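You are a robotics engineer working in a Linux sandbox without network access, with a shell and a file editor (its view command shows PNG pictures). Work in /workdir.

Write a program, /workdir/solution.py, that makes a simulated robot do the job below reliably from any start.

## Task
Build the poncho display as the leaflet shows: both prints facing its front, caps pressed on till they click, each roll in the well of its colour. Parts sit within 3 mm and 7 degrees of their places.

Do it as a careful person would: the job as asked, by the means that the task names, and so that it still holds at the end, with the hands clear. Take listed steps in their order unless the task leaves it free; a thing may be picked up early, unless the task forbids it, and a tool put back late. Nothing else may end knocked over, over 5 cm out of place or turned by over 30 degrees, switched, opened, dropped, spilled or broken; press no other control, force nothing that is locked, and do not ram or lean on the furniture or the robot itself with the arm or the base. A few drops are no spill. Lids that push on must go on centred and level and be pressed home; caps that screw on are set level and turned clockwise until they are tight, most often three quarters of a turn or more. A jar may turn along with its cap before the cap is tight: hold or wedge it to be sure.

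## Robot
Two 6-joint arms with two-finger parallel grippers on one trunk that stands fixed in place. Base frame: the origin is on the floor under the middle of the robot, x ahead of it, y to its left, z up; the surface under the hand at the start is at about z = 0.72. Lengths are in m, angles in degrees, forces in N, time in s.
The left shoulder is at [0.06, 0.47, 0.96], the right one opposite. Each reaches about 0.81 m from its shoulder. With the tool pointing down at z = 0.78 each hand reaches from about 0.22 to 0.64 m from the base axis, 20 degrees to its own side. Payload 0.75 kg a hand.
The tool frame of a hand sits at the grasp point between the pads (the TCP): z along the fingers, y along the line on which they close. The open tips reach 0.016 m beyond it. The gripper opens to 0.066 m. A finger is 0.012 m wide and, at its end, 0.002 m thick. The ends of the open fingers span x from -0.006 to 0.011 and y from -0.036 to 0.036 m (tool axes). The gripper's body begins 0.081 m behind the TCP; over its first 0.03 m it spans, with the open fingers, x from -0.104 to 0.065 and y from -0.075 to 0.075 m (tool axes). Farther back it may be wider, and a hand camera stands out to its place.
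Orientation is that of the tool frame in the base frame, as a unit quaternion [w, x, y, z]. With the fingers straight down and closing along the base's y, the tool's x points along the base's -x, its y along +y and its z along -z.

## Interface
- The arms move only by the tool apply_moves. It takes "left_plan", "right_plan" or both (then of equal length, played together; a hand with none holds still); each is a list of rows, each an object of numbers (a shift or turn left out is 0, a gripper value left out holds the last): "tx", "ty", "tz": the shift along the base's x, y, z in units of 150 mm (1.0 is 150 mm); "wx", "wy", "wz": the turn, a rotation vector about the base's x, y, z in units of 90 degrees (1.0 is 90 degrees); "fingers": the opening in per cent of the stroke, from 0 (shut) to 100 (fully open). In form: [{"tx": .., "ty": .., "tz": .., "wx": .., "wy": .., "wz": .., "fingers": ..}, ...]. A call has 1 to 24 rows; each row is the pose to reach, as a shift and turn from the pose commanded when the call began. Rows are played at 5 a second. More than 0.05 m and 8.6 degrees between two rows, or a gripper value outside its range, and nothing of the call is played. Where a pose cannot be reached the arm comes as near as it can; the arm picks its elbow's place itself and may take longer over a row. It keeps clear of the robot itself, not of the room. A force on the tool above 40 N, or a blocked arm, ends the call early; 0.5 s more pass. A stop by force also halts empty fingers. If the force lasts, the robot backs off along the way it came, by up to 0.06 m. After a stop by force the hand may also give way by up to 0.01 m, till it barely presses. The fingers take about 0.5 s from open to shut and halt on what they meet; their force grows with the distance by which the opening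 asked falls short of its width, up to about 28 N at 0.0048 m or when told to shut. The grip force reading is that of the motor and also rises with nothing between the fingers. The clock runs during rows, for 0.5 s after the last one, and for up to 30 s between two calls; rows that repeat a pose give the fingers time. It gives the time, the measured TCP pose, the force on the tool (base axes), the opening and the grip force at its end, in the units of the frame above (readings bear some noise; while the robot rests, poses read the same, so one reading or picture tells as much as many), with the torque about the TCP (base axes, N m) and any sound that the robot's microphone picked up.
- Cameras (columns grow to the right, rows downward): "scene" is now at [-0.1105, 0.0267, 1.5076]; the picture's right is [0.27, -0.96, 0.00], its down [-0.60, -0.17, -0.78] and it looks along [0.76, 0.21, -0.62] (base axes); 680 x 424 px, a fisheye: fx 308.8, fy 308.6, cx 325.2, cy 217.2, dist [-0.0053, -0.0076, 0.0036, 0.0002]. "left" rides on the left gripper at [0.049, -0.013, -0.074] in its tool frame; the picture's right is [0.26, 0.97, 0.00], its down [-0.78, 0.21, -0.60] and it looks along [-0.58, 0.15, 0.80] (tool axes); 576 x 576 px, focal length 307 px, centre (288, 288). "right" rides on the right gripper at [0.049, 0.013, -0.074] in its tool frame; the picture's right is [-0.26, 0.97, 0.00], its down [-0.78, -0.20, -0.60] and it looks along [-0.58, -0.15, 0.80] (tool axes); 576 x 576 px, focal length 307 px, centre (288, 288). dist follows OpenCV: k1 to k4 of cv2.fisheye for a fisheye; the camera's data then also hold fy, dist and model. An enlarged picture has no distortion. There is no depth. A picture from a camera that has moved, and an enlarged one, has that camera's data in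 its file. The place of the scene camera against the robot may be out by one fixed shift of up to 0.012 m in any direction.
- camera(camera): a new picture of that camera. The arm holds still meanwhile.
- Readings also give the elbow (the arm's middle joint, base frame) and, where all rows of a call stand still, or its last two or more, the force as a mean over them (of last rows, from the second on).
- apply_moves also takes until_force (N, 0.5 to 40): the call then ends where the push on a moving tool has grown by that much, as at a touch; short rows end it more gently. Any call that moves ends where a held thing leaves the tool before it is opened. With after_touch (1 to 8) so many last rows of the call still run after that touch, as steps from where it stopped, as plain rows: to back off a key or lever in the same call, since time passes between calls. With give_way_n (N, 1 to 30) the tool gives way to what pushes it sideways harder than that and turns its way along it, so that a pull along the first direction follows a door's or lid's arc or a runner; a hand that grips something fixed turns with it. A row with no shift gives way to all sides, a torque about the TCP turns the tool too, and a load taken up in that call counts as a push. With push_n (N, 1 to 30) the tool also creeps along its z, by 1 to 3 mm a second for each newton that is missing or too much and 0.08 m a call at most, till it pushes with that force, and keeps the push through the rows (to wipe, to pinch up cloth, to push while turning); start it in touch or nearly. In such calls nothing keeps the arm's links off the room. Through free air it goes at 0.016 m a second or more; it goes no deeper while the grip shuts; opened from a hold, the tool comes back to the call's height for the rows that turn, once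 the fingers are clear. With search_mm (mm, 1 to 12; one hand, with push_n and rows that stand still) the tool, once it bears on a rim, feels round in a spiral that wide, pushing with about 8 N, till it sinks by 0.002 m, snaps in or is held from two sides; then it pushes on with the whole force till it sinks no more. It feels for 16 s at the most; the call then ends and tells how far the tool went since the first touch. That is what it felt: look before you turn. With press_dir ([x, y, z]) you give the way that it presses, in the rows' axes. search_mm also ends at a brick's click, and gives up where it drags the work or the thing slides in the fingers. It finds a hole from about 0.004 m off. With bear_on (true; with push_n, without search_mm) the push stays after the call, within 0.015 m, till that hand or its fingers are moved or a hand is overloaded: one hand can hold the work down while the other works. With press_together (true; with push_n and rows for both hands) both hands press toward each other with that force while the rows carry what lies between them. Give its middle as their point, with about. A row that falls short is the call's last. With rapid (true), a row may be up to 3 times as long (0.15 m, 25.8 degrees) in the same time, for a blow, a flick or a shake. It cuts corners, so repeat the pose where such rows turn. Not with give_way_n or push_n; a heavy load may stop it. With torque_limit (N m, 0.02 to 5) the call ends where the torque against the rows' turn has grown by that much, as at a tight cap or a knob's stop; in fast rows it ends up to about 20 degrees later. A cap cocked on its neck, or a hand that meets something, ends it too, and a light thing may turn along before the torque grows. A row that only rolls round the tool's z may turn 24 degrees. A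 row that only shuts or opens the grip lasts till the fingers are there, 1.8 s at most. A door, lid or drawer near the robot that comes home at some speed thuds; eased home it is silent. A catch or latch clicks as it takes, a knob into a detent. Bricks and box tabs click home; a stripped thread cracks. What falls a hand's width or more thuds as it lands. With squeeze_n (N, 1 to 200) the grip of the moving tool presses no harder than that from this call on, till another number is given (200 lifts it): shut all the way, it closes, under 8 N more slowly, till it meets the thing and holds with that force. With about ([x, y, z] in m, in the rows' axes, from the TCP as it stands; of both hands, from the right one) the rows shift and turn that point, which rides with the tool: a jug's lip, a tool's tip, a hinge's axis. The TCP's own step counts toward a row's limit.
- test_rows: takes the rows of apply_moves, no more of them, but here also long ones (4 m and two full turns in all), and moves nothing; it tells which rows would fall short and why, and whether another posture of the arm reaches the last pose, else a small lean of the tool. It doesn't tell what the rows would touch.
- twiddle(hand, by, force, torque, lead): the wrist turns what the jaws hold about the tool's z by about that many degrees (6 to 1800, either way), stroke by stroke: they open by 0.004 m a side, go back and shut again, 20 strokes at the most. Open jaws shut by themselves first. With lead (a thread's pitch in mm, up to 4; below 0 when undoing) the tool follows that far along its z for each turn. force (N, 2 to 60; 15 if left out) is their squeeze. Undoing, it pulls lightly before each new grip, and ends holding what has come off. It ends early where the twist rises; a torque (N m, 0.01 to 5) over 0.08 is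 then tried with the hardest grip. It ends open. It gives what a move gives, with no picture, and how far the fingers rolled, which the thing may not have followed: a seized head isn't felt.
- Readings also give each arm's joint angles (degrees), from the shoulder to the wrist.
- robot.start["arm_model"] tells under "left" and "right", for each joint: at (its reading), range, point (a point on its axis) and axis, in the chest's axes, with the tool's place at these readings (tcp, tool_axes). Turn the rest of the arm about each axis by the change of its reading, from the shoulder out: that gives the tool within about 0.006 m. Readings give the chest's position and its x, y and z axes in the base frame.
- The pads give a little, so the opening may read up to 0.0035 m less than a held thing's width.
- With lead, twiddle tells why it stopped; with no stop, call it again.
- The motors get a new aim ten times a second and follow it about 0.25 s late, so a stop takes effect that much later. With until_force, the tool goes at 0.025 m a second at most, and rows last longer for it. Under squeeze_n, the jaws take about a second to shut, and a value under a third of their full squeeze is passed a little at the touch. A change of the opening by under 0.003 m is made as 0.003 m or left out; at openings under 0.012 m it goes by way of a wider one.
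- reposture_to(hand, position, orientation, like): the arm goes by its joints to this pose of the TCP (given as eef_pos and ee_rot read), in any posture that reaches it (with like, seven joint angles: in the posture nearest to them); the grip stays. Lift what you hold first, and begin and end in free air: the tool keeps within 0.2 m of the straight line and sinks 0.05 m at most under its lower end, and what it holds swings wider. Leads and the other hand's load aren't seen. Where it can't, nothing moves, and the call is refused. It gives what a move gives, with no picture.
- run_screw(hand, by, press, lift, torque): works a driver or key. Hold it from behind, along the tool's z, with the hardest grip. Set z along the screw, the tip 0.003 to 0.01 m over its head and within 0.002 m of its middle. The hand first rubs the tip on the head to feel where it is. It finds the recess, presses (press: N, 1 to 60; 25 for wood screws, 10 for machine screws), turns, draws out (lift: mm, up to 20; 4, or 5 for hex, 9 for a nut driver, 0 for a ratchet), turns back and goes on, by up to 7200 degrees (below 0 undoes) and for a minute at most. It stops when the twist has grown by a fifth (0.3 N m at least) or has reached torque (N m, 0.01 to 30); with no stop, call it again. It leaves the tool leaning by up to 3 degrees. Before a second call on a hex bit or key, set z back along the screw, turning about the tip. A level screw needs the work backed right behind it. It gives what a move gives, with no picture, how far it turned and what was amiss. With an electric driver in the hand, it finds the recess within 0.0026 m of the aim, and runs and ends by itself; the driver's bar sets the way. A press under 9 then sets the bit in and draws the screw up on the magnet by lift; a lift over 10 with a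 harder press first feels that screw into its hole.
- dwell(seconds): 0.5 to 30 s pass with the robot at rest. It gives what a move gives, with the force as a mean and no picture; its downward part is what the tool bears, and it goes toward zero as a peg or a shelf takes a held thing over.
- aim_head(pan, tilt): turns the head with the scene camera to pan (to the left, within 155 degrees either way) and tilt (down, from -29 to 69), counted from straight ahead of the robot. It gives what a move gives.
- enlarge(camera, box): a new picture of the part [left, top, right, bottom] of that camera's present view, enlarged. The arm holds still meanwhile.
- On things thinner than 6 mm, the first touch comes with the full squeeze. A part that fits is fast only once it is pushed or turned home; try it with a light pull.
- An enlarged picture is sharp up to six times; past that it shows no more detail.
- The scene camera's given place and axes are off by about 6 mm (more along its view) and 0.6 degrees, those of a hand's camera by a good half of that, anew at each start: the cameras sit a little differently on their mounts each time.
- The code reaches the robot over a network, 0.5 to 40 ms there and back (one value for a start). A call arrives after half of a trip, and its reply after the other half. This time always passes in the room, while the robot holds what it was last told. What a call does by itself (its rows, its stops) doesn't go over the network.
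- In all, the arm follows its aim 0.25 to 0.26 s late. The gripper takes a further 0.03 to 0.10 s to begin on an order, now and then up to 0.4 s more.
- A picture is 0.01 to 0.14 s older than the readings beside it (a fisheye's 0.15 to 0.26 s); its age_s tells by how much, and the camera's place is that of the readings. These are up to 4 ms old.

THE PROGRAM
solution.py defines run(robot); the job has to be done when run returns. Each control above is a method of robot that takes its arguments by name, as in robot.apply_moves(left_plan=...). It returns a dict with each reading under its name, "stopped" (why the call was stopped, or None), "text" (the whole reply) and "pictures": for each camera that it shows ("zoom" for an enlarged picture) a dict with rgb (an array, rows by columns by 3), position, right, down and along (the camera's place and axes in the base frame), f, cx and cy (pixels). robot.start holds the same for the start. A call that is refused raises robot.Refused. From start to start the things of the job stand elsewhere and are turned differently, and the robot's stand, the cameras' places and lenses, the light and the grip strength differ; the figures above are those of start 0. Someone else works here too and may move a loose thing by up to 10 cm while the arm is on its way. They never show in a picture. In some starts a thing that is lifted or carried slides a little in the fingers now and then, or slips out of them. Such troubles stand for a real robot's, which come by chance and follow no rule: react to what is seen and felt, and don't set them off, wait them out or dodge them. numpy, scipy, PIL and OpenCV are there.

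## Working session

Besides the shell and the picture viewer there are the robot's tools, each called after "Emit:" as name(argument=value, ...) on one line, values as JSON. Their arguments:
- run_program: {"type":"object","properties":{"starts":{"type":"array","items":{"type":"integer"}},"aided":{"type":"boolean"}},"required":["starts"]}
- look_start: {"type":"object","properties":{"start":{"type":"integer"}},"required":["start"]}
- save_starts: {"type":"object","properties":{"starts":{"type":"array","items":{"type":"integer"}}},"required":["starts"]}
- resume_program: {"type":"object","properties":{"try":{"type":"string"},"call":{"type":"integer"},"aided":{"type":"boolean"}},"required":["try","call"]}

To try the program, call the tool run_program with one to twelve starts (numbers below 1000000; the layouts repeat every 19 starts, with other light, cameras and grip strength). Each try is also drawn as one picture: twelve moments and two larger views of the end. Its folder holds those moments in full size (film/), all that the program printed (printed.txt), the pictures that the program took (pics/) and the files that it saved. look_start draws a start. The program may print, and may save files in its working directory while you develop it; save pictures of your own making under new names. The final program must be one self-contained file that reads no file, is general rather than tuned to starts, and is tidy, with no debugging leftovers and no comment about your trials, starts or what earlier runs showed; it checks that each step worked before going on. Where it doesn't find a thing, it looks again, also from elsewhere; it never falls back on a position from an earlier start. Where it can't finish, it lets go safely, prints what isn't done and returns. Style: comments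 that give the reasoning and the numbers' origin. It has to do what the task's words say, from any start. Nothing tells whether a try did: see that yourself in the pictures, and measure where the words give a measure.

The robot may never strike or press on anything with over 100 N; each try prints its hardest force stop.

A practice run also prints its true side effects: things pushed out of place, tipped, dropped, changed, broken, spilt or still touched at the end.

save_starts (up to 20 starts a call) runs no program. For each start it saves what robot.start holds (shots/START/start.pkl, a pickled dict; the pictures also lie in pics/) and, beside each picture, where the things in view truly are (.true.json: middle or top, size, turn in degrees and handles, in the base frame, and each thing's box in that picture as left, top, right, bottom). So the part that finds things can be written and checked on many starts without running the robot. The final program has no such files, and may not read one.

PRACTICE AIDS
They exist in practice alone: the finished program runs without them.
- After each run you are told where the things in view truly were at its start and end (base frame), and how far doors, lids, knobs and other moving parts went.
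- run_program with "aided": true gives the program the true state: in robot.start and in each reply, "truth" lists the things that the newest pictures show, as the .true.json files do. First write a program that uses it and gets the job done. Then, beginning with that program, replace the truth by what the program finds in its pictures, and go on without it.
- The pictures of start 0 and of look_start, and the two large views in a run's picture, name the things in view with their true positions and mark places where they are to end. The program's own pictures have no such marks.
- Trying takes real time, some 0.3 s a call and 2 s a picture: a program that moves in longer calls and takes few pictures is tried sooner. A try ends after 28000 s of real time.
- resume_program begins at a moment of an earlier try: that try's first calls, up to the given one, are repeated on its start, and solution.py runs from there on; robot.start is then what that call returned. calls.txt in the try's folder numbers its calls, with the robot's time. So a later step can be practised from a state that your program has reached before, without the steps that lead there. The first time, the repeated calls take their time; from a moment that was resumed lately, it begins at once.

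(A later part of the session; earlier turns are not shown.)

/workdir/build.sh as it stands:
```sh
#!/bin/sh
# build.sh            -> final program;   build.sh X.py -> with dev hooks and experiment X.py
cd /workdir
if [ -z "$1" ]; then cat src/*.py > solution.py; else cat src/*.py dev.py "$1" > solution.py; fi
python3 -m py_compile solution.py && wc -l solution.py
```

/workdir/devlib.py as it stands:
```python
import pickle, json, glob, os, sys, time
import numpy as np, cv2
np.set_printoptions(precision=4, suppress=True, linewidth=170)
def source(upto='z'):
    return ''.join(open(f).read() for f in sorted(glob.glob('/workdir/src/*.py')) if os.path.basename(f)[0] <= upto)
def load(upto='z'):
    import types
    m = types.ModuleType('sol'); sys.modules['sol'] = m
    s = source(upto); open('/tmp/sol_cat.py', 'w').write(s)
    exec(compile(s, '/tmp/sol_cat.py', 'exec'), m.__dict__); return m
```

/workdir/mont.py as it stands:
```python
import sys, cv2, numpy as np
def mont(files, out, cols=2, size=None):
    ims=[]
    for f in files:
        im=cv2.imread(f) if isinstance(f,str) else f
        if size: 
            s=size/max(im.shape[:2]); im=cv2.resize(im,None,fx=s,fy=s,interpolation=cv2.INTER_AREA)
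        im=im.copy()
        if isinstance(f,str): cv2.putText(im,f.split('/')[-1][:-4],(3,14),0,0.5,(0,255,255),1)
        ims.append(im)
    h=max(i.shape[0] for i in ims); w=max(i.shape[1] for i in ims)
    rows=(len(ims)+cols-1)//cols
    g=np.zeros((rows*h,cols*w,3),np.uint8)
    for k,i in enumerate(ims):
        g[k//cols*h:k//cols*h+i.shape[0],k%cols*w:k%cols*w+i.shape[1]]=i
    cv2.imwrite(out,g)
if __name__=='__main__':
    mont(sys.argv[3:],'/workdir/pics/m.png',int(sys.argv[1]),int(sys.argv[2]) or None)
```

Emit:
run_program(starts=[261,264,265,266,267,269,270,271,273,274,277,278])

```text
start 261: the program ran to its end; ended at 1039 s after 631 calls; force stops 0; side effects: none; picture: runs/026_start261/film.png
truly, at the start (base frame, m): display plinth middle [0.567, 0.033, 0.749], turned 70.0 degrees; display sign middle [0.509, -0.172, 0.797], turned -180.0 degrees; shelf strip middle [0.389, 0.048, 0.749], turned -90.0 degrees; grooved post middle [0.584, -0.252, 0.812], turned -180.0 degrees; grooved post middle [0.499, -0.252, 0.812], turned -180.0 degrees; red poncho roll middle [0.403, 0.288, 0.776], turned -90.0 degrees; orange poncho roll middle [0.583, 0.288, 0.776], turned -90.0 degrees; yellow poncho roll middle [0.493, 0.288, 0.776], turned -90.0 degrees; green poncho roll middle [0.403, 0.378, 0.776], turned -90.0 degrees; blue poncho roll middle [0.583, 0.378, 0.776], turned -90.0 degrees; purple poncho roll middle [0.493, 0.378, 0.776], turned -90.0 degrees; drop cap middle [0.39, -0.221, 0.746], turned -77.0 degrees; drop cap middle [0.39, -0.287, 0.746], turned -46.0 degrees; grey parts board middle [0.504, 0.048, 0.733], turned -90.0 degrees
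truly, at the end (base frame, m): display plinth middle [0.499, 0.032, 0.749], turned 90.0 degrees; display sign middle [0.448, 0.032, 0.837], turned 90.0 degrees; shelf strip middle [0.557, 0.033, 0.777], turned 90.0 degrees; grooved post middle [0.45, -0.108, 0.832], turned 90.0 degrees; grooved post middle [0.448, 0.172, 0.832], turned -90.0 degrees; red poncho roll middle [0.511, -0.092, 0.796], turned 167.0 degrees; orange poncho roll middle [0.511, -0.043, 0.796], turned -75.0 degrees; yellow poncho roll middle [0.51, 0.008, 0.796], turned 148.0 degrees; green poncho roll middle [0.51, 0.058, 0.796], turned 119.0 degrees; blue poncho roll middle [0.511, 0.106, 0.796], turned -119.0 degrees; purple poncho roll middle [0.511, 0.157, 0.796], turned -120.0 degrees; drop cap middle [0.448, 0.174, 0.924], turned -172.0 degrees; drop cap middle [0.45, -0.11, 0.924], turned 135.0 degrees
The display is built.

start 264: the program ran to its end; ended at 897 s after 527 calls; force stops 0; side effects: none; picture: runs/026_start264/film.png
truly, at the start (base frame, m): display plinth middle [0.489, -0.006, 0.749], turned 109.0 degrees; display sign middle [0.395, -0.22, 0.797], turned 179.0 degrees; shelf strip middle [0.277, 0.001, 0.749], turned -91.0 degrees; grooved post middle [0.469, -0.301, 0.812], turned 179.0 degrees; grooved post middle [0.384, -0.3, 0.812], turned 179.0 degrees; red poncho roll middle [0.295, 0.241, 0.776], turned -91.0 degrees; orange poncho roll middle [0.475, 0.239, 0.776], turned -91.0 degrees; yellow poncho roll middle [0.385, 0.24, 0.776], turned -91.0 degrees; green poncho roll middle [0.296, 0.331, 0.776], turned -91.0 degrees; blue poncho roll middle [0.476, 0.329, 0.776], turned -91.0 degrees; purple poncho roll middle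 [0.386, 0.33, 0.776], turned -91.0 degrees; drop cap middle [0.289, -0.253, 0.746], turned -174.0 degrees; drop cap middle [0.269, -0.353, 0.746], turned 30.0 degrees; grey parts board middle [0.392, 0.0, 0.733], turned -91.0 degrees
truly, at the end (base frame, m): display plinth middle [0.43, -0.007, 0.749], turned 90.0 degrees; display sign middle [0.38, -0.007, 0.837], turned 90.0 degrees; shelf strip middle [0.488, -0.007, 0.777], turned 90.0 degrees; grooved post middle [0.381, -0.147, 0.832], turned 92.0 degrees; grooved post middle [0.379, 0.133, 0.832], turned -91.0 degrees; red poncho roll middle [0.442, -0.131, 0.796], turned -111.0 degrees; orange poncho roll middle [0.442, -0.081, 0.796], turned -177.0 degrees; yellow poncho roll middle [0.442, -0.031, 0.796], turned -97.0 degrees; green poncho roll middle [0.442, 0.017, 0.796], turned -124.0 degrees; blue poncho roll middle [0.441, 0.068, 0.796], turned -90.0 degrees; purple poncho roll middle [0.441, 0.118, 0.796], turned -75.0 degrees; drop cap middle [0.379, 0.135, 0.924], turned -176.0 degrees; drop cap middle [0.381, -0.149, 0.924], turned 137.0 degrees
The display is built.

start 265: the program ran to its end; ended at 881 s after 550 calls; force stops 0; side effects: none; picture: runs/026_start265/film.png
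truly, at the start (base frame, m): display plinth middle [0.599, -0.077, 0.749], turned -94.0 degrees; display sign middle [0.493, -0.33, 0.797], turned -180.0 degrees; shelf strip middle [0.373, -0.11, 0.749], turned -90.0 degrees; grooved post middle [0.568, -0.41, 0.812], turned -180.0 degrees; grooved post middle [0.483, -0.41, 0.812], turned -180.0 degrees; red poncho roll middle [0.388, 0.13, 0.776], turned -90.0 degrees; orange poncho roll middle [0.568, 0.13, 0.776], turned -90.0 degrees; yellow poncho roll middle [0.478, 0.13, 0.776], turned -90.0 degrees; green poncho roll middle [0.388, 0.22, 0.776], turned -90.0 degrees; blue poncho roll middle [0.568, 0.22, 0.776], turned -90.0 degrees; purple poncho roll middle [0.478, 0.22, 0.776], turned -90.0 degrees; drop cap middle [0.388, -0.395, 0.746], turned 90.0 degrees; drop cap middle [0.386, -0.454, 0.746], turned 89.0 degrees; grey parts board middle [0.488, -0.11, 0.733], turned -90.0 degrees
truly, at the end (base frame, m): display plinth middle [0.483, -0.073, 0.749], turned -91.0 degrees; display sign middle [0.533, -0.073, 0.837], turned -91.0 degrees; shelf strip middle [0.425, -0.072, 0.777], turned -91.0 degrees; grooved post middle [0.534, 0.067, 0.832], turned -91.0 degrees; grooved post middle [0.531, -0.213, 0.832], turned 89.0 degrees; red poncho roll middle [0.473, 0.051, 0.796], turned -166.0 degrees; orange poncho roll middle [0.473, 0.001, 0.796], turned -76.0 degrees; yellow poncho roll middle [0.472, -0.049, 0.796], turned -46.0 degrees; green poncho roll middle [0.472, -0.099, 0.796], turned 14.0 degrees; blue poncho roll middle [0.471, -0.147, 0.796], turned -90.0 degrees; purple poncho roll middle [0.471, -0.197, 0.796], turned -76.0 degrees; drop cap middle [0.534, 0.069, 0.924], turned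 60.0 degrees; drop cap middle [0.532, -0.215, 0.925], turned 28.0 degrees
The display is built.

start 266: the program ran to its end; ended at 1086 s after 683 calls; force stops 0; side effects: none; picture: runs/026_start266/film.png
truly, at the start (base frame, m): display plinth middle [0.493, 0.007, 0.749], turned 82.0 degrees; display sign middle [0.453, -0.233, 0.797], turned 179.0 degrees; shelf strip middle [0.335, -0.012, 0.749], turned -91.0 degrees; grooved post middle [0.527, -0.314, 0.812], turned 179.0 degrees; grooved post middle [0.442, -0.313, 0.812], turned 179.0 degrees; red poncho roll middle [0.353, 0.228, 0.776], turned -91.0 degrees; orange poncho roll middle [0.533, 0.226, 0.776], turned -91.0 degrees; yellow poncho roll middle [0.443, 0.227, 0.776], turned -91.0 degrees; green poncho roll middle [0.355, 0.318, 0.776], turned -91.0 degrees; blue poncho roll middle [0.535, 0.316, 0.776], turned -91.0 degrees; purple poncho roll middle [0.445, 0.317, 0.776], turned -91.0 degrees; drop cap middle [0.347, -0.297, 0.746], turned 89.0 degrees; drop cap middle [0.363, -0.356, 0.746], turned 109.0 degrees; grey parts board middle [0.45, -0.013, 0.733], turned -91.0 degrees
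truly, at the end (base frame, m): display plinth middle [0.445, 0.002, 0.749], turned 90.0 degrees; display sign middle [0.396, 0.003, 0.837], turned 90.0 degrees; shelf strip middle [0.503, 0.003, 0.777], turned 90.0 degrees; grooved post middle [0.394, -0.137, 0.832], turned 90.0 degrees; grooved post middle [0.396, 0.143, 0.832], turned -90.0 degrees; red poncho roll middle [0.456, -0.123, 0.796], turned 13.0 degrees; orange poncho roll middle [0.456, -0.072, 0.796], turned 178.0 degrees; yellow poncho roll middle [0.456, -0.023, 0.796], turned -1.0 degrees; green poncho roll middle [0.457, 0.026, 0.796], turned 119.0 degrees; blue poncho roll middle [0.458, 0.076, 0.796], turned -121.0 degrees; purple poncho roll middle [0.458, 0.126, 0.796], turned -106.0 degrees; drop cap middle [0.396, 0.145, 0.925], turned 166.0 degrees; drop cap middle [0.394, -0.139, 0.925], turned -87.0 degrees
fit_cap: stopped in row 4 (left hand): the held thing left the tool; the commanded pose is now the measured one
fit_cap: the cap is not where it should be
The display is built.

start 267: the program ran to its end; ended at 792 s after 484 calls; force stops 0; side effects: none; picture: runs/026_start267/film.png
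truly, at the start (base frame, m): display plinth middle [0.522, 0.04, 0.749], turned -91.0 degrees; display sign middle [0.451, -0.176, 0.797], turned 179.0 degrees; shelf strip middle [0.335, 0.046, 0.749], turned -91.0 degrees; grooved post middle [0.525, -0.257, 0.812], turned 179.0 degrees; grooved post middle [0.44, -0.256, 0.812], turned 179.0 degrees; red poncho roll middle [0.353, 0.285, 0.776], turned -91.0 degrees; orange poncho roll middle [0.533, 0.283, 0.776], turned -91.0 degrees; yellow poncho roll middle [0.443, 0.284, 0.776], turned -91.0 degrees; green poncho roll middle [0.354, 0.375, 0.776], turned -91.0 degrees; blue poncho roll middle [0.534, 0.373, 0.776], turned -91.0 degrees; purple poncho roll middle [0.444, 0.374, 0.776], turned -91.0 degrees; drop cap middle [0.355, -0.231, 0.746], turned -108.0 degrees; drop cap middle [0.345, -0.31, 0.746], turned 89.0 degrees; grey parts board middle [0.45, 0.044, 0.733], turned -91.0 degrees
truly, at the end (base frame, m): display plinth middle [0.451, 0.028, 0.749], turned -90.0 degrees; display sign middle [0.502, 0.029, 0.837], turned -90.0 degrees; shelf strip middle [0.394, 0.028, 0.777], turned -90.0 degrees; grooved post middle [0.502, 0.169, 0.832], turned -90.0 degrees; grooved post middle [0.501, -0.112, 0.832], turned 90.0 degrees; red poncho roll middle [0.44, 0.153, 0.796], turned 119.0 degrees; orange poncho roll middle [0.44, 0.103, 0.796], turned -16.0 degrees; yellow poncho roll middle [0.439, 0.053, 0.796], turned -149.0 degrees; green poncho roll middle [0.44, 0.003, 0.796], turned -16.0 degrees; blue poncho roll middle [0.44, -0.048, 0.796], turned -47.0 degrees; purple poncho roll middle [0.44, -0.098, 0.796], turned -32.0 degrees; drop cap middle [0.502, 0.171, 0.924], turned -125.0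 degrees; drop cap middle [0.501, -0.114, 0.924], turned -90.0 degrees
The display is built.

start 269: the program ran to its end; ended at 843 s after 511 calls; force stops 0; side effects: none; picture: runs/026_start269/film.png
truly, at the start (base frame, m): display plinth middle [0.487, 0.055, 0.749], turned 75.0 degrees; display sign middle [0.452, -0.18, 0.797], turned 178.0 degrees; shelf strip middle [0.339, 0.043, 0.749], turned -92.0 degrees; grooved post middle [0.525, -0.263, 0.812], turned 178.0 degrees; grooved post middle [0.44, -0.26, 0.812], turned 178.0 degrees; red poncho roll middle [0.362, 0.283, 0.776], turned -92.0 degrees; orange poncho roll middle [0.542, 0.277, 0.776], turned -92.0 degrees; yellow poncho roll middle [0.452, 0.28, 0.776], turned -92.0 degrees; green poncho roll middle [0.365, 0.373, 0.776], turned -92.0 degrees; blue poncho roll middle [0.545, 0.367, 0.776], turned -92.0 degrees; purple poncho roll middle [0.455, 0.37, 0.776], turned -92.0 degrees; drop cap middle [0.365, -0.218, 0.746], turned -81.0 degrees; drop cap middle [0.343, -0.312, 0.746], turned 88.0 degrees; grey parts board middle [0.454, 0.04, 0.733], turned -92.0 degrees
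truly, at the end (base frame, m): display plinth middle [0.471, 0.009, 0.749], turned 90.0 degrees; display sign middle [0.421, 0.009, 0.837], turned 90.0 degrees; shelf strip middle [0.53, 0.01, 0.777], turned 90.0 degrees; grooved post middle [0.422, -0.131, 0.832], turned 90.0 degrees; grooved post middle [0.421, 0.148, 0.832], turned -90.0 degrees; red poncho roll middle [0.485, -0.115, 0.796], turned -17.0 degrees; orange poncho roll middle [0.483, -0.065, 0.796], turned -16.0 degrees; yellow poncho roll middle [0.484, -0.017, 0.796], turned 149.0 degrees; green poncho roll middle [0.483, 0.033, 0.796], turned 104.0 degrees; blue poncho roll middle [0.483, 0.083, 0.796], turned -121.0 degrees; purple poncho roll middle [0.484, 0.134, 0.796], turned -107.0 degrees; drop cap middle [0.421, 0.15, 0.924], turned -64.0 degrees; drop cap middle [0.422, -0.133, 0.924], turned 14.0 degrees
The display is built.

start 270: the program ran to its end; ended at 652 s after 395 calls; force stops 0; side effects: none; picture: runs/026_start270/film.png
truly, at the start (base frame, m): display plinth middle [0.543, -0.042, 0.749], turned -90.0 degrees; display sign middle [0.499, -0.262, 0.797], turned -180.0 degrees; shelf strip middle [0.378, -0.043, 0.749], turned -90.0 degrees; grooved post middle [0.575, -0.342, 0.812], turned -180.0 degrees; grooved post middle [0.49, -0.342, 0.812], turned -180.0 degrees; red poncho roll middle [0.392, 0.197, 0.776], turned -90.0 degrees; orange poncho roll middle [0.572, 0.198, 0.776], turned -90.0 degrees; yellow poncho roll middle [0.482, 0.198, 0.776], turned -90.0 degrees; green poncho roll middle [0.391, 0.287, 0.776], turned -90.0 degrees; blue poncho roll middle [0.571, 0.288, 0.776], turned -90.0 degrees; purple poncho roll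 middle [0.481, 0.288, 0.776], turned -90.0 degrees; drop cap middle [0.394, -0.327, 0.746], turned 90.0 degrees; drop cap middle [0.395, -0.397, 0.746], turned 90.0 degrees; grey parts board middle [0.493, -0.042, 0.733], turned -90.0 degrees; poncho display leaflet middle [0.797, 0.05, 0.853], turned -96.0 degrees
truly, at the end (base frame, m): display plinth middle [0.487, -0.01, 0.749], turned -90.0 degrees; display sign middle [0.499, -0.26, 0.797], turned -180.0 degrees; shelf strip middle [0.377, -0.041, 0.749], turned -90.0 degrees; grooved post middle [0.475, 0.066, 0.832], turned -30.0 degrees; grooved post middle [0.538, 0.131, 0.832], turned -90.0 degrees; red poncho roll middle [0.39, 0.2, 0.776], turned -90.0 degrees; orange poncho roll middle [0.57, 0.201, 0.776], turned -90.0 degrees; yellow poncho roll middle [0.48, 0.2, 0.776], turned -90.0 degrees; green poncho roll middle [0.39, 0.29, 0.776], turned -90.0 degrees; blue poncho roll middle [0.57, 0.291, 0.776], turned -90.0 degrees; purple poncho roll middle [0.48, 0.29, 0.776], turned -90.0 degrees; drop cap middle [0.394, -0.325, 0.746], turned 90.0 degrees; drop cap middle [0.395, -0.395, 0.746], turned 90.0 degrees
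place_plinth: stopped in row 2 (right hand): the arm was blocked (hand on something outside); the commanded pose is now the measured one
fit_post: the post has slid in the fingers
fit_post: the post is not in the fingers as it was
fit_post: the post is not in the fingers as it was
fit_post: the post is not in the fingers as it was
fit_post: the post has slid in the fingers
fit_post: the post does not go into the well
fit_post: the post is not in the fingers as it was
withdraw: the post is not in the fingers as it was
withdraw: the post is not in the fingers as it was
withdraw: the post is not in the fingers as it was
withdraw: the post is not in the fingers as it was
withdraw: the post is not in the fingers as it was
withdraw: the post is not in the fingers as it was
withdraw: the post is not in the fingers as it was
withdraw: the post is not in the fingers as it was
withdraw: the post is not in the fingers as it was
Not in place: sign, red roll, orange roll, yellow roll, green roll, blue roll, purple roll, strip, post, cap, cap

start 271: the program ran to its end; ended at 748 s after 438 calls; force stops 1, the hardest at 40 N; side effects: none; picture: runs/026_start271/film.png
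truly, at the start (base frame, m): display plinth middle [0.439, -0.01, 0.749], turned -90.0 degrees; display sign middle [0.395, -0.23, 0.797], turned -180.0 degrees; shelf strip middle [0.274, -0.011, 0.749], turned -90.0 degrees; grooved post middle [0.471, -0.31, 0.812], turned -180.0 degrees; grooved post middle [0.386, -0.31, 0.812], turned -180.0 degrees; red poncho roll middle [0.287, 0.229, 0.776], turned -90.0 degrees; orange poncho roll middle [0.467, 0.23, 0.776], turned -90.0 degrees; yellow poncho roll middle [0.377, 0.23, 0.776], turned -90.0 degrees; green poncho roll middle [0.287, 0.319, 0.776], turned -90.0 degrees; blue poncho roll middle [0.467, 0.32, 0.776], turned -90.0 degrees; purple poncho roll middle [0.377, 0.32, 0.776], turned -90.0 degrees; drop cap middle [0.29, -0.296, 0.746], turned 90.0 degrees; drop cap middle [0.291, -0.366, 0.746], turned 90.0 degrees; grey parts board middle [0.389, -0.01, 0.733], turned -90.0 degrees
truly, at the end (base frame, m): display plinth middle [0.439, -0.011, 0.749], turned -90.0 degrees; display sign middle [0.489, -0.01, 0.837], turned -90.0 degrees; shelf strip middle [0.381, -0.011, 0.777], turned -90.0 degrees; grooved post middle [0.488, 0.129, 0.832], turned -90.0 degrees; grooved post middle [0.49, -0.15, 0.832], turned 90.0 degrees; red poncho roll middle [0.427, 0.113, 0.796], turned -29.0 degrees; orange poncho roll middle [0.426, 0.064, 0.796], turned 15.0 degrees; yellow poncho roll middle [0.428, 0.013, 0.796], turned 135.0 degrees; green poncho roll middle [0.427, -0.037, 0.796], turned -15.0 degrees; blue poncho roll middle [0.428, -0.087, 0.796], turned -14.0 degrees; purple poncho roll middle [0.428, -0.137, 0.796], turned -44.0 degrees; drop cap middle [0.489, 0.131, 0.925], turned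 -179.0 degrees; drop cap middle [0.49, -0.152, 0.925], turned 1.0 degrees
The display is built.

start 273: the program ran to its end; ended at 847 s after 513 calls; force stops 0; side effects: none; picture: runs/026_start273/film.png
truly, at the start (base frame, m): display plinth middle [0.486, 0.116, 0.749], turned -60.0 degrees; display sign middle [0.444, -0.127, 0.797], turned 180.0 degrees; shelf strip middle [0.325, 0.093, 0.749], turned -90.0 degrees; grooved post middle [0.519, -0.208, 0.812], turned 180.0 degrees; grooved post middle [0.434, -0.207, 0.812], turned 180.0 degrees; red poncho roll middle [0.341, 0.333, 0.776], turned -90.0 degrees; orange poncho roll middle [0.521, 0.332, 0.776], turned -90.0 degrees; yellow poncho roll middle [0.431, 0.333, 0.776], turned -90.0 degrees; green poncho roll middle [0.341, 0.423, 0.776], turned -90.0 degrees; blue poncho roll middle [0.521, 0.422, 0.776], turned -90.0 degrees; purple poncho roll middle [0.431, 0.423, 0.776], turned -90.0 degrees; drop cap middle [0.347, -0.164, 0.746], turned 73.0 degrees; drop cap middle [0.338, -0.262, 0.746], turned 90.0 degrees; grey parts board middle [0.44, 0.093, 0.733], turned -90.0 degrees
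truly, at the end (base frame, m): display plinth middle [0.438, 0.073, 0.749], turned -86.0 degrees; display sign middle [0.488, 0.077, 0.837], turned -86.0 degrees; shelf strip middle [0.381, 0.069, 0.777], turned -86.0 degrees; grooved post middle [0.48, 0.216, 0.832], turned -86.0 degrees; grooved post middle [0.497, -0.063, 0.832], turned 93.0 degrees; red poncho roll middle [0.418, 0.198, 0.796], turned 123.0 degrees; orange poncho roll middle [0.422, 0.147, 0.796], turned -56.0 degrees; yellow poncho roll middle [0.426, 0.097, 0.796], turned -41.0 degrees; green poncho roll middle [0.429, 0.047, 0.796], turned 3.0 degrees; blue poncho roll middle [0.432, -0.003, 0.796], turned 3.0 degrees; purple poncho roll middle [0.435, -0.053, 0.796], turned -30.0 degrees; drop cap middle [0.48, 0.218, 0.924], turned 107.0 degrees; drop cap middle [0.497, -0.065, 0.924], turned -103.0 degrees
fit_post: the post has slid in the fingers
The display is built.

start 274: the program ran to its end; ended at 835 s after 509 calls; force stops 0; side effects: none; picture: runs/026_start274/film.png
truly, at the start (base frame, m): display plinth middle [0.55, 0.01, 0.749], turned -90.0 degrees; display sign middle [0.505, -0.21, 0.797], turned -180.0 degrees; shelf strip middle [0.385, 0.01, 0.749], turned -90.0 degrees; grooved post middle [0.58, -0.29, 0.812], turned 180.0 degrees; grooved post middle [0.495, -0.29, 0.812], turned 180.0 degrees; red poncho roll middle [0.4, 0.25, 0.776], turned -90.0 degrees; orange poncho roll middle [0.58, 0.25, 0.776], turned -90.0 degrees; yellow poncho roll middle [0.49, 0.25, 0.776], turned -90.0 degrees; green poncho roll middle [0.4, 0.34, 0.776], turned -90.0 degrees; blue poncho roll middle [0.58, 0.34, 0.776], turned -90.0 degrees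; purple poncho roll middle [0.49, 0.34, 0.776], turned -90.0 degrees; drop cap middle [0.4, -0.275, 0.746], turned 90.0 degrees; drop cap middle [0.41, -0.348, 0.746], turned -33.0 degrees; grey parts board middle [0.5, 0.01, 0.733], turned -90.0 degrees
truly, at the end (base frame, m): display plinth middle [0.497, 0.002, 0.749], turned -90.0 degrees; display sign middle [0.547, 0.002, 0.837], turned -90.0 degrees; shelf strip middle [0.439, 0.002, 0.777], turned -90.0 degrees; grooved post middle [0.547, 0.142, 0.832], turned -90.0 degrees; grooved post middle [0.546, -0.138, 0.832], turned 90.0 degrees; red poncho roll middle [0.486, 0.127, 0.796], turned 150.0 degrees; orange poncho roll middle [0.486, 0.077, 0.796], turned -60.0 degrees; yellow poncho roll middle [0.486, 0.027, 0.796], turned -60.0 degrees; green poncho roll middle [0.485, -0.023, 0.796], turned 1.0 degrees; blue poncho roll middle [0.485, -0.074, 0.796], turned -73.0 degrees; purple poncho roll middle [0.484, -0.123, 0.796], turned -114.0 degrees; drop cap middle [0.547, 0.144, 0.924], turned 164.0 degrees; drop cap middle [0.546, -0.14, 0.924], turned -136.0 degrees
The display is built.

start 277: the program ran to its end; ended at 978 s after 609 calls; force stops 0; side effects: none; picture: runs/026_start277/film.png
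truly, at the start (base frame, m): display plinth middle [0.479, 0.024, 0.749], turned 73.0 degrees; display sign middle [0.453, -0.218, 0.797], turned 179.0 degrees; shelf strip middle [0.335, 0.003, 0.749], turned -91.0 degrees; grooved post middle [0.527, -0.299, 0.812], turned 179.0 degrees; grooved post middle [0.442, -0.298, 0.812], turned 179.0 degrees; red poncho roll middle [0.353, 0.243, 0.776], turned -91.0 degrees; orange poncho roll middle [0.533, 0.241, 0.776], turned -91.0 degrees; yellow poncho roll middle [0.443, 0.242, 0.776], turned -91.0 degrees; green poncho roll middle [0.354, 0.333, 0.776], turned -91.0 degrees; blue poncho roll middle [0.534, 0.331, 0.776], turned -91.0 degrees; purple poncho roll middle [0.444, 0.332, 0.776], turned -91.0 degrees; drop cap middle [0.35, -0.256, 0.746], turned 104.0 degrees; drop cap middle [0.347, -0.352, 0.746], turned 89.0 degrees; grey parts board middle [0.45, 0.002, 0.733], turned -91.0 degrees
truly, at the end (base frame, m): display plinth middle [0.447, -0.004, 0.749], turned 90.0 degrees; display sign middle [0.397, -0.003, 0.837], turned 90.0 degrees; shelf strip middle [0.505, -0.004, 0.777], turned 90.0 degrees; grooved post middle [0.396, -0.144, 0.832], turned 90.0 degrees; grooved post middle [0.398, 0.136, 0.832], turned -91.0 degrees; red poncho roll middle [0.459, -0.129, 0.796], turned -31.0 degrees; orange poncho roll middle [0.459, -0.078, 0.796], turned 179.0 degrees; yellow poncho roll middle [0.459, -0.028, 0.796], turned -16.0 degrees; green poncho roll middle [0.46, 0.02, 0.796], turned 122.0 degrees; blue poncho roll middle [0.46, 0.07, 0.796], turned -121.0 degrees; purple poncho roll middle [0.46, 0.121, 0.796], turned -106.0 degrees; drop cap middle [0.398, 0.138, 0.924], turned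 134.0 degrees; drop cap middle [0.397, -0.145, 0.925], turned -75.0 degrees
The display is built.

start 278: the program ran to its end; ended at 807 s after 491 calls; force stops 0; side effects: none; picture: runs/026_start278/film.png
truly, at the start (base frame, m): display plinth middle [0.548, -0.01, 0.749], turned -88.0 degrees; display sign middle [0.45, -0.272, 0.797], turned -179.0 degrees; shelf strip middle [0.327, -0.054, 0.749], turned -89.0 degrees; grooved post middle [0.526, -0.351, 0.812], turned -179.0 degrees; grooved post middle [0.441, -0.352, 0.812], turned -179.0 degrees; red poncho roll middle [0.339, 0.187, 0.776], turned -89.0 degrees; orange poncho roll middle [0.519, 0.189, 0.776], turned -89.0 degrees; yellow poncho roll middle [0.429, 0.188, 0.776], turned -89.0 degrees; green poncho roll middle [0.337, 0.277, 0.776], turned -89.0 degrees; blue poncho roll middle [0.517, 0.279, 0.776], turned -89.0 degrees; purple poncho roll middle [0.427, 0.278, 0.776], turned -89.0 degrees; drop cap middle [0.329, -0.342, 0.746], turned -7.0 degrees; drop cap middle [0.347, -0.408, 0.746], turned 91.0 degrees; grey parts board middle [0.442, -0.052, 0.733], turned -89.0 degrees
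truly, at the end (base frame, m): display plinth middle [0.437, -0.017, 0.749], turned -90.0 degrees; display sign middle [0.487, -0.016, 0.837], turned -89.0 degrees; shelf strip middle [0.379, -0.016, 0.777], turned -90.0 degrees; grooved post middle [0.486, 0.124, 0.832], turned -90.0 degrees; grooved post middle [0.488, -0.157, 0.832], turned 90.0 degrees; red poncho roll middle [0.424, 0.108, 0.796], turned -29.0 degrees; orange poncho roll middle [0.425, 0.057, 0.796], turned -74.0 degrees; yellow poncho roll middle [0.426, 0.007, 0.796], turned -44.0 degrees; green poncho roll middle [0.426, -0.043, 0.796], turned 3.0 degrees; blue poncho roll middle [0.426, -0.093, 0.796], turned -44.0 degrees; purple poncho roll middle [0.427, -0.143, 0.796], turned -42.0 degrees; drop cap middle [0.486, 0.125, 0.925], turned -38.0 degrees; drop cap middle [0.488, -0.159, 0.925], turned 27.0 degrees
fit_sign: the sign has slid in the fingers
The display is built.
```

View /workdir/runs/026_start270/film.png

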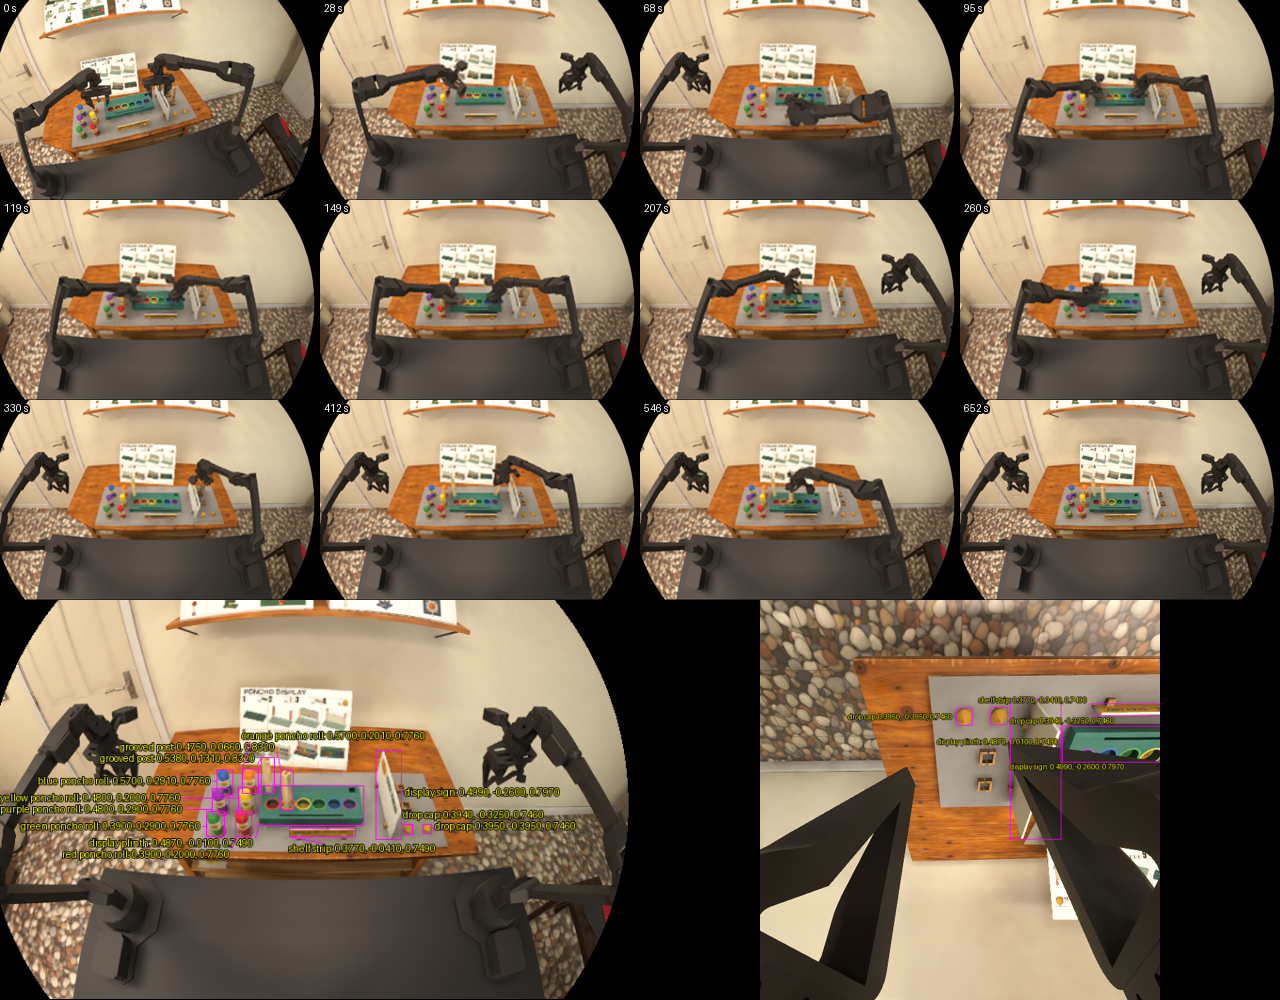

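```bash
cd /workdir && cat dev.py; cat lg.sh; cat rep.py | head -60; ls runs/026_start270 runs/026_start270/pics | head -30; grep -n "stopped" runs/026_start271/calls.txt runs/026_start270/calls.txt | cut -c1-300 | head
```

```text
# ===================================================================== development hooks
import pickle as _pk, time as _time, io as _io, traceback as _tb, os as _os
np.set_printoptions(precision=2, suppress=True, linewidth=200)
class _Log:
    f = open('dev.txt', 'w'); bin = open('dev.pkl', 'wb'); calls = 0; t = 0; views = 0; truth = None; cpu0 = _time.process_time(); quiet = 0
def log(*a):
    print(f'[{_Log.calls:3d} {_Log.t:5.0f}s]', *a, file=_Log.f, flush=True)
def dump(*a): _pk.dump(a, _Log.bin); _Log.bin.flush()
class _Robot:
    def __init__(s, r): s._r = r; s.start = r.start; s.Refused = r.Refused
    def __getattr__(s, name):
        def call(**kw):
            try: rep = getattr(s._r, name)(**kw)
            except Exception as e: log('REFUSED', name, str(e)[:300]); raise
            finally: _Log.calls += 1
            t0 = _Log.t; _Log.t = rep.get('time_s', _Log.t)
            if rep.get('truth'): _Log.truth = rep['truth']
            if name not in ('enlarge', 'camera'):
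                if name == 'reposture_to' and _Log.calls > 3:
                    h = kw['hand']; log('   reposture', h, f'{_Log.t - t0:.1f}s moved', ((np.array(rep[h + '_eef_pos']) - _Log.last[h + '_eef_pos']) * 1e3).round(1))
                _Log.last = rep
                extra = [l for l in rep['text'].split('\n') if l and not l.startswith(('time_s', 'left_', 'right_', 'chest', 'head', 'left joints allow', 'right joints allow', 'stops so far'))]
                if extra or rep['stopped']: log('   text:', name, extra, rep['stopped'] if rep['stopped'] not in extra else '')
            return rep
        return call
def mmdeg(T): x = untwist(T); return np.r_[x[:3] * 1e3, np.degrees(x[3:])].round(1)
_view = Scene.view
def _view2(self, points, arm=None):
    v = _view(self, points, arm); _Log.views += 1; v.no = _Log.views; v.cam = arm.hand if arm else 'scene'
    dump('view', v.no, v.cam, _Log.calls, cv2.imencode('.jpg', v.rgb[..., ::-1], [1, 94])[1].tobytes(), v.focal, v.centre, v.eye.world(), _Log.truth); return v
Scene.view = _view2
_fit = Scene.fit
_SH = {BOARD: 'BOARD', PLINTH: 'PLINTH', SIGN: 'SIGN', STRIP: 'STRIP', POST: 'POST', CAP: 'CAP', ROLL: 'ROLL'}
def _fit2(self, view, part, doubt=None):
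    import sys
    t = _time.process_time(); m = _fit(self, view, part, doubt); dt = _time.process_time() - t
    if sys._getframe(1).f_code.co_name == 'audit' and (m.share > part.shape.sure or not tells(m, part)): return m
    exp = inverse(view.eye.world()) @ part.world(); cov = self.covers(view, part)
    E = visible_edges(view, part.shape, m.relative, cov)
    d = self.belief.doubt(part, view.eye) + spread(0.2, 0.1) if doubt is None else doubt
    dump('fit', view.no, part.name, _SH[part.shape], exp, d, m.relative, m.share, E.astype(np.float32), [(s.corners.astype(np.float32), s.planes.astype(np.float32), g) for s, g in cov])
    log(f'   fit v{view.no} {view.cam[0]} {part.name} n={m.count} share={m.share:.2f} d={mmdeg(inverse(exp) @ m.relative)} {dt:.1f}s')
    return m
Scene.fit = _fit2
_follow = Arm.follow
def _follow2(self, path, speed=1.0, opening=None, free=True):
    q0 = self.joints.reading.copy(); t0 = _Log.t
    try: _follow(self, path, speed, opening, free)
    finally:
        goal = np.array(path[-1]); T = tool_at(self.hand, goal); e = (self.joints.world()[:3, 3] - T[:3, 3]) * 1e3
        cmd = joints_for(self.hand, self.command)[0]
        dump('move', self.hand, q0, np.array(path) - self.joints.offset, cmd, self.joints.reading.copy(), free, speed, self.width)
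        log(f'   {self.hand[0]} move {_Log.t - t0:.1f}s to {T[:3, 3].round(3).tolist()} err {e.round(1)} dq {np.degrees(self.joints.true() - goal).round(2)} w={self.width * 1e3:.1f} F={_Log.last[self.hand + "_ft_force"]}')
Arm.follow = _follow2
_run = Arm.run
def _run2(self, rows, opening=None, forces=None):
    r = _run(self, rows, opening, forces)
    if forces is not None and abs(forces[-1][2]) + abs(forces[0][2]) > 0:
        log(f'   {self.hand[0]} push {np.round(forces[-1], 1)} err {((self.joints.world() - tool_at(self.hand, rows[-1]))[:3, 3] * 1e3).round(1)} w={self.width * 1e3:.1f} F={_Log.last[self.hand + "_ft_force"]}')
    return r
Arm.run = _run2
class _P(_pk.Pickler):
    def persistent_id(s, o):
        if isinstance(o, _Robot): return ('robot',)
        if isinstance(o, Shape): return ('g', _SH[o])
        if isinstance(o, type) and globals().get(o.__name__) is o and o.__module__ == Scene.__module__: return ('g', o.__name__)
    def reducer_override(s, o):
        if not isinstance(o, (type, Shape, _Robot)) and type(o).__module__ == Scene.__module__ and hasattr(o, '__dict__') and not callable(o): return (object.__new__, (type(o),), o.__dict__)
        return NotImplemented
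def checkpoint(job, tag):
    _P(open(f'ck_{_Log.calls}_{tag}.pkl', 'wb')).dump((job, _Log.calls, _Log.views)); log('CHECKPOINT', tag, 'cpu', round(_time.process_time() - _Log.cpu0))
def restore(robot, path):
    class U(_pk.Unpickler):
        def persistent_load(s, p): return robot if p[0] == 'robot' else globals()[p[1]]
    job, _Log.calls, _Log.views = U(open(path, 'rb')).load(); job.planner.__dict__.setdefault('tried', []); return job

def _trace(cls, name, fmt):
    f = getattr(cls, name)
    def g(self, *a, **k):
        t = _time.process_time(); r = f(self, *a, **k); log(name.upper(), fmt(self, r, *a), f'{_time.process_time() - t:.1f}s cpu'); return r
    g.__name__ = name; setattr(cls, name, g)
def _desc(g): return f"x{g[0,3]*1e3:.0f} z{g[2,3]*1e3:.0f} lean{np.degrees(np.arccos(np.clip(-g[2,2], -1, 1))):.0f} head{np.degrees(np.arctan2(g[1,2],g[0,2])):.0f}{' rolled' if g[2,0]>1e-6 else ''}"
def _at(p): return f'{p.name} at {p.world()[:3, 3].round(3).tolist()} yaw {yaw_of(p.world()):.0f} tilt {tilt_of(p.world()):.0f}'
_trace(Planner, 'leg', lambda s, r, part, *a: f'{part.name} cost {r.cost:.1f} ' + (f'{r.arm.hand} {r.berth.kind} [{_desc(r.grip)}]' + (f' -> [{_desc(r.next_grip)}]' if r.next_grip is not None else '') if r.arm else ''))
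_trace(Planner, "hook", lambda s, r, arm, well, *a: f"{arm.hand} well {well[0,3]*1e3:.0f} cost {r[0]:.1f} {_desc(r[1])}")
_trace(Job, "burden", lambda s, r, place: f"{place[:2, 3].round(3).tolist()} {yaw_of(place):.0f} {r:.1f}")
_trace(Fitter, 'height_over', lambda s, r, part, frame: f'{part.name} {r*1e3:.1f} rel {mmdeg(inverse(frame) @ part.world())}')
_trace(Arm, 'haul', lambda s, r, tool, force: f'{s.hand} lag {r[0]*1e3:.1f} err {((s.tool.world()[:3,3]-tool[:3,3])*1e3).round(1)} force {np.round(force, 1)} F {_Log.last[s.hand+"_ft_force"]}')
_trace(Arm, 'grip', lambda s, r, o: f'{s.hand} {o*1e3:.0f} -> {s.width*1e3:.1f}')
_trace(Scene, 'confirm', lambda s, r, views, part, *a: f'{part.name} {r:.0f}' + (f' grip [{_desc(inverse(part.local))}] {mmdeg(part.local)[:3]}' if part.parent in [x.tool for x in s.arms] else ''))
_trace(Scene, 'find', lambda s, r, part, *a: _at(part) if r else part.name + ' not found')
_trace(Scene, 'well_colours', lambda s, r: [x.colour for x in r])
_trace(Job, 'sits', lambda s, r, part, seat, *a: f'{part.name} {r} {mmdeg(inverse(s.scene.plinth.world() @ seat) @ part.world())}')
_trace(Part, 'lose', lambda s, r: _at(s))
_back = Handler.back_out
def _back2(self): log('TROUBLE', _tb.format_exc()[-700:]); _back(self)
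Handler.back_out = _back2
_attempt = Job.attempt
def _attempt2(self, task, *a):
    _Log.step += 1
    if _Log.step <= getattr(self, 'done', 0): return True
    if _Log.step > STOP: return True
    log('STEP', _Log.step, task.__name__, [getattr(x, 'hand', x) for x in a]); r = _attempt(self, task, *a)
    self.done = _Log.step; checkpoint(self, f'step{_Log.step}'); return r
Job.attempt = _attempt2; _Log.step = 0; STOP = 999; RESUME = None
def run(robot):
    robot = _Robot(robot)
    try: (restore(robot, RESUME) if RESUME else Job(robot)).build()
    except Exception:
        log(_tb.format_exc()); print(_tb.format_exc()[-600:])
#!/bin/sh
# lg.sh RUN_START from_call to_call [fits]
awk -v a=$2 -v b=$3 '{ if (match($0,/^\[ *[0-9]+/)) c=substr($0,2,RLENGTH-1)+0; if (c>=a && c<=b) print }' runs/$1/dev.txt | grep -v "^  File\|^    \|^Trace\|^$\|^\^\|^<run_path" | { if [ -z "$4" ]; then grep -v "fit v"; else cat; fi; } | sed 's/ dq \[[^]]*\]//; s/ [0-9.]*s cpu//; s/  */ /g; s/\[ /[/g; s/, /,/g' | cut -c1-170
from devlib import *
from mont import mont
S=load('f'); globals().update({k:v for k,v in S.__dict__.items() if not k.startswith('__')})
class Eye:
    def __init__(s,T): s.T=T
    def world(s): return s.T
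def read(run):
    f=open(glob.glob(f'/workdir/runs/{run}*/dev.pkl')[0],'rb'); V={}; F=[]; M=[]
    while True:
        try: e=pickle.load(f)
        except Exception: break
        if e[0]=='view': V[e[1]]=e
        elif e[0]=='fit': F.append(e)
        else: M.append(e)
    return V,F,M
def mkview(e):
    rgb=cv2.imdecode(np.frombuffer(e[4],np.uint8),1)[...,::-1]
    return View(dict(rgb=np.ascontiguousarray(rgb),f=e[5],cx=e[6][0]+.5,cy=e[6][1]+.5),Eye(e[7]))
def covers_of(f): return [(Solid(c.astype(float),p.astype(float)),g) for c,p,g in f[9]]
def overlay(V,F,no,size=500,crop=False,name=None):
    v=mkview(V[no]); k=size/v.size[0]; box=(0,0,v.size[0])
    fs=[f for f in F if f[1]==no and len(f[8]) and (name is None or name in f[2])]
    if name=='best': fs=sorted([f for f in F if f[1]==no and len(f[8]) and 'plinth' not in f[2]],key=lambda f:len(f[8])*(f[7]-.5))[-1:]
    if crop and fs:
        p=v.trace(fs[-1][6],fs[-1][8].astype(float))[0]; r=np.ptp(p,axis=0).max()*.6+8; c=(p.min(0)+p.max(0))/2; box=(c[0]-r,c[1]-r,2*r); k=size/box[2]
    A=np.array([[k,0,(.5-box[0])*k-.5],[0,k,(.5-box[1])*k-.5]])
    src=v.rgb if k>=1 else cv2.GaussianBlur(v.rgb,(0,0),.4/k)
    im=cv2.warpAffine(src,A,(size,size),flags=cv2.INTER_LINEAR)
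    for f in fs:
        p,n,_=v.trace(f[6],f[8].astype(float)); miss,ok=v.edge_near(p,n,2); ok&=np.abs(miss)<1.3
        for (x,y),o in zip(p@A[:,:2].T+A[:,2],ok): cv2.circle(im,(int(x*16),int(y*16)),14,(0,255,255) if o else (255,0,255),-1,cv2.LINE_AA,4)
    cv2.putText(im,f"v{no} "+' '.join(f"{f[2][:4]}{f[7]:.2f}" for f in fs),(3,14),0,.45,(255,255,0),1)
    return np.ascontiguousarray(im[...,::-1])
if __name__=='__main__':
    # rep.py run cols size v1 v2c run2:v3 ...
    run=sys.argv[1]; V,F,M=read(run); out=[]
    for a in sys.argv[4:]:
        if ':' in a: run,a=a.split(':'); V,F,M=read(run)
        out.append(overlay(V,F,int(a.rstrip('cnb')),int(sys.argv[3]),a.endswith('c'),'none' if a.endswith('n') else 'best' if a.endswith('b') else None))
    mont(out,'/workdir/pics/m.png',int(sys.argv[2]))
runs/026_start270:
calls.txt
film
film.png
pics
printed.txt
solution.py

runs/026_start270/pics:
000_left.json
000_left.png
000_right.json
000_right.png
000_scene.json
000_scene.png
004_scene.json
004_scene.png
005_zoom.json
005_zoom.png
006_zoom.json
006_zoom.png
007_zoom.json
007_zoom.png
008_zoom.json
008_zoom.png
009_zoom.json
009_zoom.png
011_zoom.json
011_zoom.png
012_zoom.json
```

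```bash
cd /workdir && echo "STOP = 8" > x3.py && ./build.sh x3.py && head -c 1500 runs/026_start271/calls.txt; grep -n -i "force\|stop" runs/026_start271/calls.txt | head -5 | cut -c1-300
```

```text
2765 solution.py
1 1.6 s reposture_to
2 3.1 s reposture_to
3 4.3 s aim_head
4 4.3 s camera
5 4.4 s enlarge
6 5.3 s enlarge
7 6.2 s enlarge
8 7.8 s enlarge
9 11.8 s enlarge
10 13.1 s enlarge
11 13.5 s enlarge
12 13.9 s enlarge
13 14.3 s enlarge
14 14.8 s enlarge
15 15.2 s enlarge
16 15.7 s enlarge
17 16.9 s enlarge
18 18.2 s enlarge
19 19.6 s enlarge
20 20.0 s enlarge
21 20.4 s enlarge
22 20.8 s enlarge
23 20.9 s enlarge
24 25.0 s apply_moves
25 25.0 s enlarge
26 25.1 s enlarge
27 30.9 s apply_moves
28 30.9 s enlarge
29 30.9 s enlarge
30 35.7 s apply_moves
31 35.7 s enlarge
32 35.7 s enlarge
33 38.8 s apply_moves
34 38.8 s enlarge
35 38.9 s enlarge
36 39.1 s enlarge
37 43.0 s apply_moves
38 46.1 s apply_moves
39 49.8 s apply_moves
40 49.9 s enlarge
41 49.9 s enlarge
42 54.2 s apply_moves
43 57.5 s apply_moves
44 57.5 s enlarge
45 57.5 s enlarge
46 61.3 s apply_moves
47 61.3 s enlarge
48 61.3 s enlarge
49 65.5 s apply_moves
50 65.5 s enlarge
51 65.5 s enlarge
52 65.8 s enlarge
53 66.4 s enlarge
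54 70.8 s apply_moves
55 73.7 s apply_moves
56 73.7 s enlarge
57 73.8 s enlarge
58 76.7 s apply_moves
59 77.8 s apply_moves
60 79.7 s apply_moves
61 79.8 s enlarge
62 79.8 s enlarge
63 87.2 s apply_moves
64 87.2 s enlarge
65 87.2 s enlarge
66 91.2 s apply_moves
67 91.2 s enlarge
68 91.2 s enlarge
69 93.9 s apply_moves
70 96.0 s apply_moves
71 96.0 s enlarge
72 96.1 s enlarge
73 101.9 s apply_moves
74 106.9 s apply_moves
75 106.9 s enlarge
76 106.9 s enlarge
77 109.8 s apply_moves
78 110.9 s apply_moves
7
```

Emit:
run_program(starts=[270], aided=true)

```text
start 270: the program ran to its end; ended at 541 s after 313 calls; force stops 0; side effects: none; picture: runs/027_start270/film.png
truly, at the start (base frame, m): display plinth middle [0.543, -0.042, 0.749], turned -90.0 degrees; display sign middle [0.499, -0.262, 0.797], turned -180.0 degrees; shelf strip middle [0.378, -0.043, 0.749], turned -90.0 degrees; grooved post middle [0.575, -0.342, 0.812], turned -180.0 degrees; grooved post middle [0.49, -0.342, 0.812], turned -180.0 degrees; red poncho roll middle [0.392, 0.197, 0.776], turned -90.0 degrees; orange poncho roll middle [0.572, 0.198, 0.776], turned -90.0 degrees; yellow poncho roll middle [0.482, 0.198, 0.776], turned -90.0 degrees; green poncho roll middle [0.391, 0.287, 0.776], turned -90.0 degrees; blue poncho roll middle [0.571, 0.288, 0.776], turned -90.0 degrees; purple poncho roll middle [0.481, 0.288, 0.776], turned -90.0 degrees; drop cap middle [0.394, -0.327, 0.746], turned 90.0 degrees; drop cap middle [0.395, -0.397, 0.746], turned 90.0 degrees; grey parts board middle [0.493, -0.042, 0.733], turned -90.0 degrees; poncho display leaflet middle [0.797, 0.05, 0.853], turned -96.0 degrees
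truly, at the end (base frame, m): display plinth middle [0.489, -0.008, 0.749], turned -90.0 degrees; display sign middle [0.539, -0.009, 0.837], turned -90.0 degrees; shelf strip middle [0.377, -0.041, 0.749], turned -90.0 degrees; grooved post middle [0.538, 0.132, 0.832], turned -90.0 degrees; grooved post middle [0.54, -0.148, 0.832], turned 90.0 degrees; red poncho roll middle [0.39, 0.199, 0.776], turned -90.0 degrees; orange poncho roll middle [0.57, 0.2, 0.776], turned -90.0 degrees; yellow poncho roll middle [0.48, 0.2, 0.776], turned -90.0 degrees; green poncho roll middle [0.39, 0.289, 0.776], turned -90.0 degrees; blue poncho roll middle [0.57, 0.29, 0.776], turned -90.0 degrees; purple poncho roll middle [0.48, 0.29, 0.776], turned -90.0 degrees; drop cap middle [0.393, -0.326, 0.746], turned 90.0 degrees; drop cap middle [0.394, -0.396, 0.746], turned 90.0 degrees; grey parts board middle [0.492, -0.04, 0.733], turned -90.0 degrees; poncho display leaflet middle [0.797, 0.05, 0.853], turned -96.0 degrees
place_plinth: stopped in row 2 (right hand): the arm was blocked (hand on something outside); the commanded pose is now the measured one
fit_post: the post does not sit right
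fit_post: the post does not sit right
Not in place: red roll, orange roll, yellow roll, green roll, blue roll, purple roll, strip, cap, cap
```

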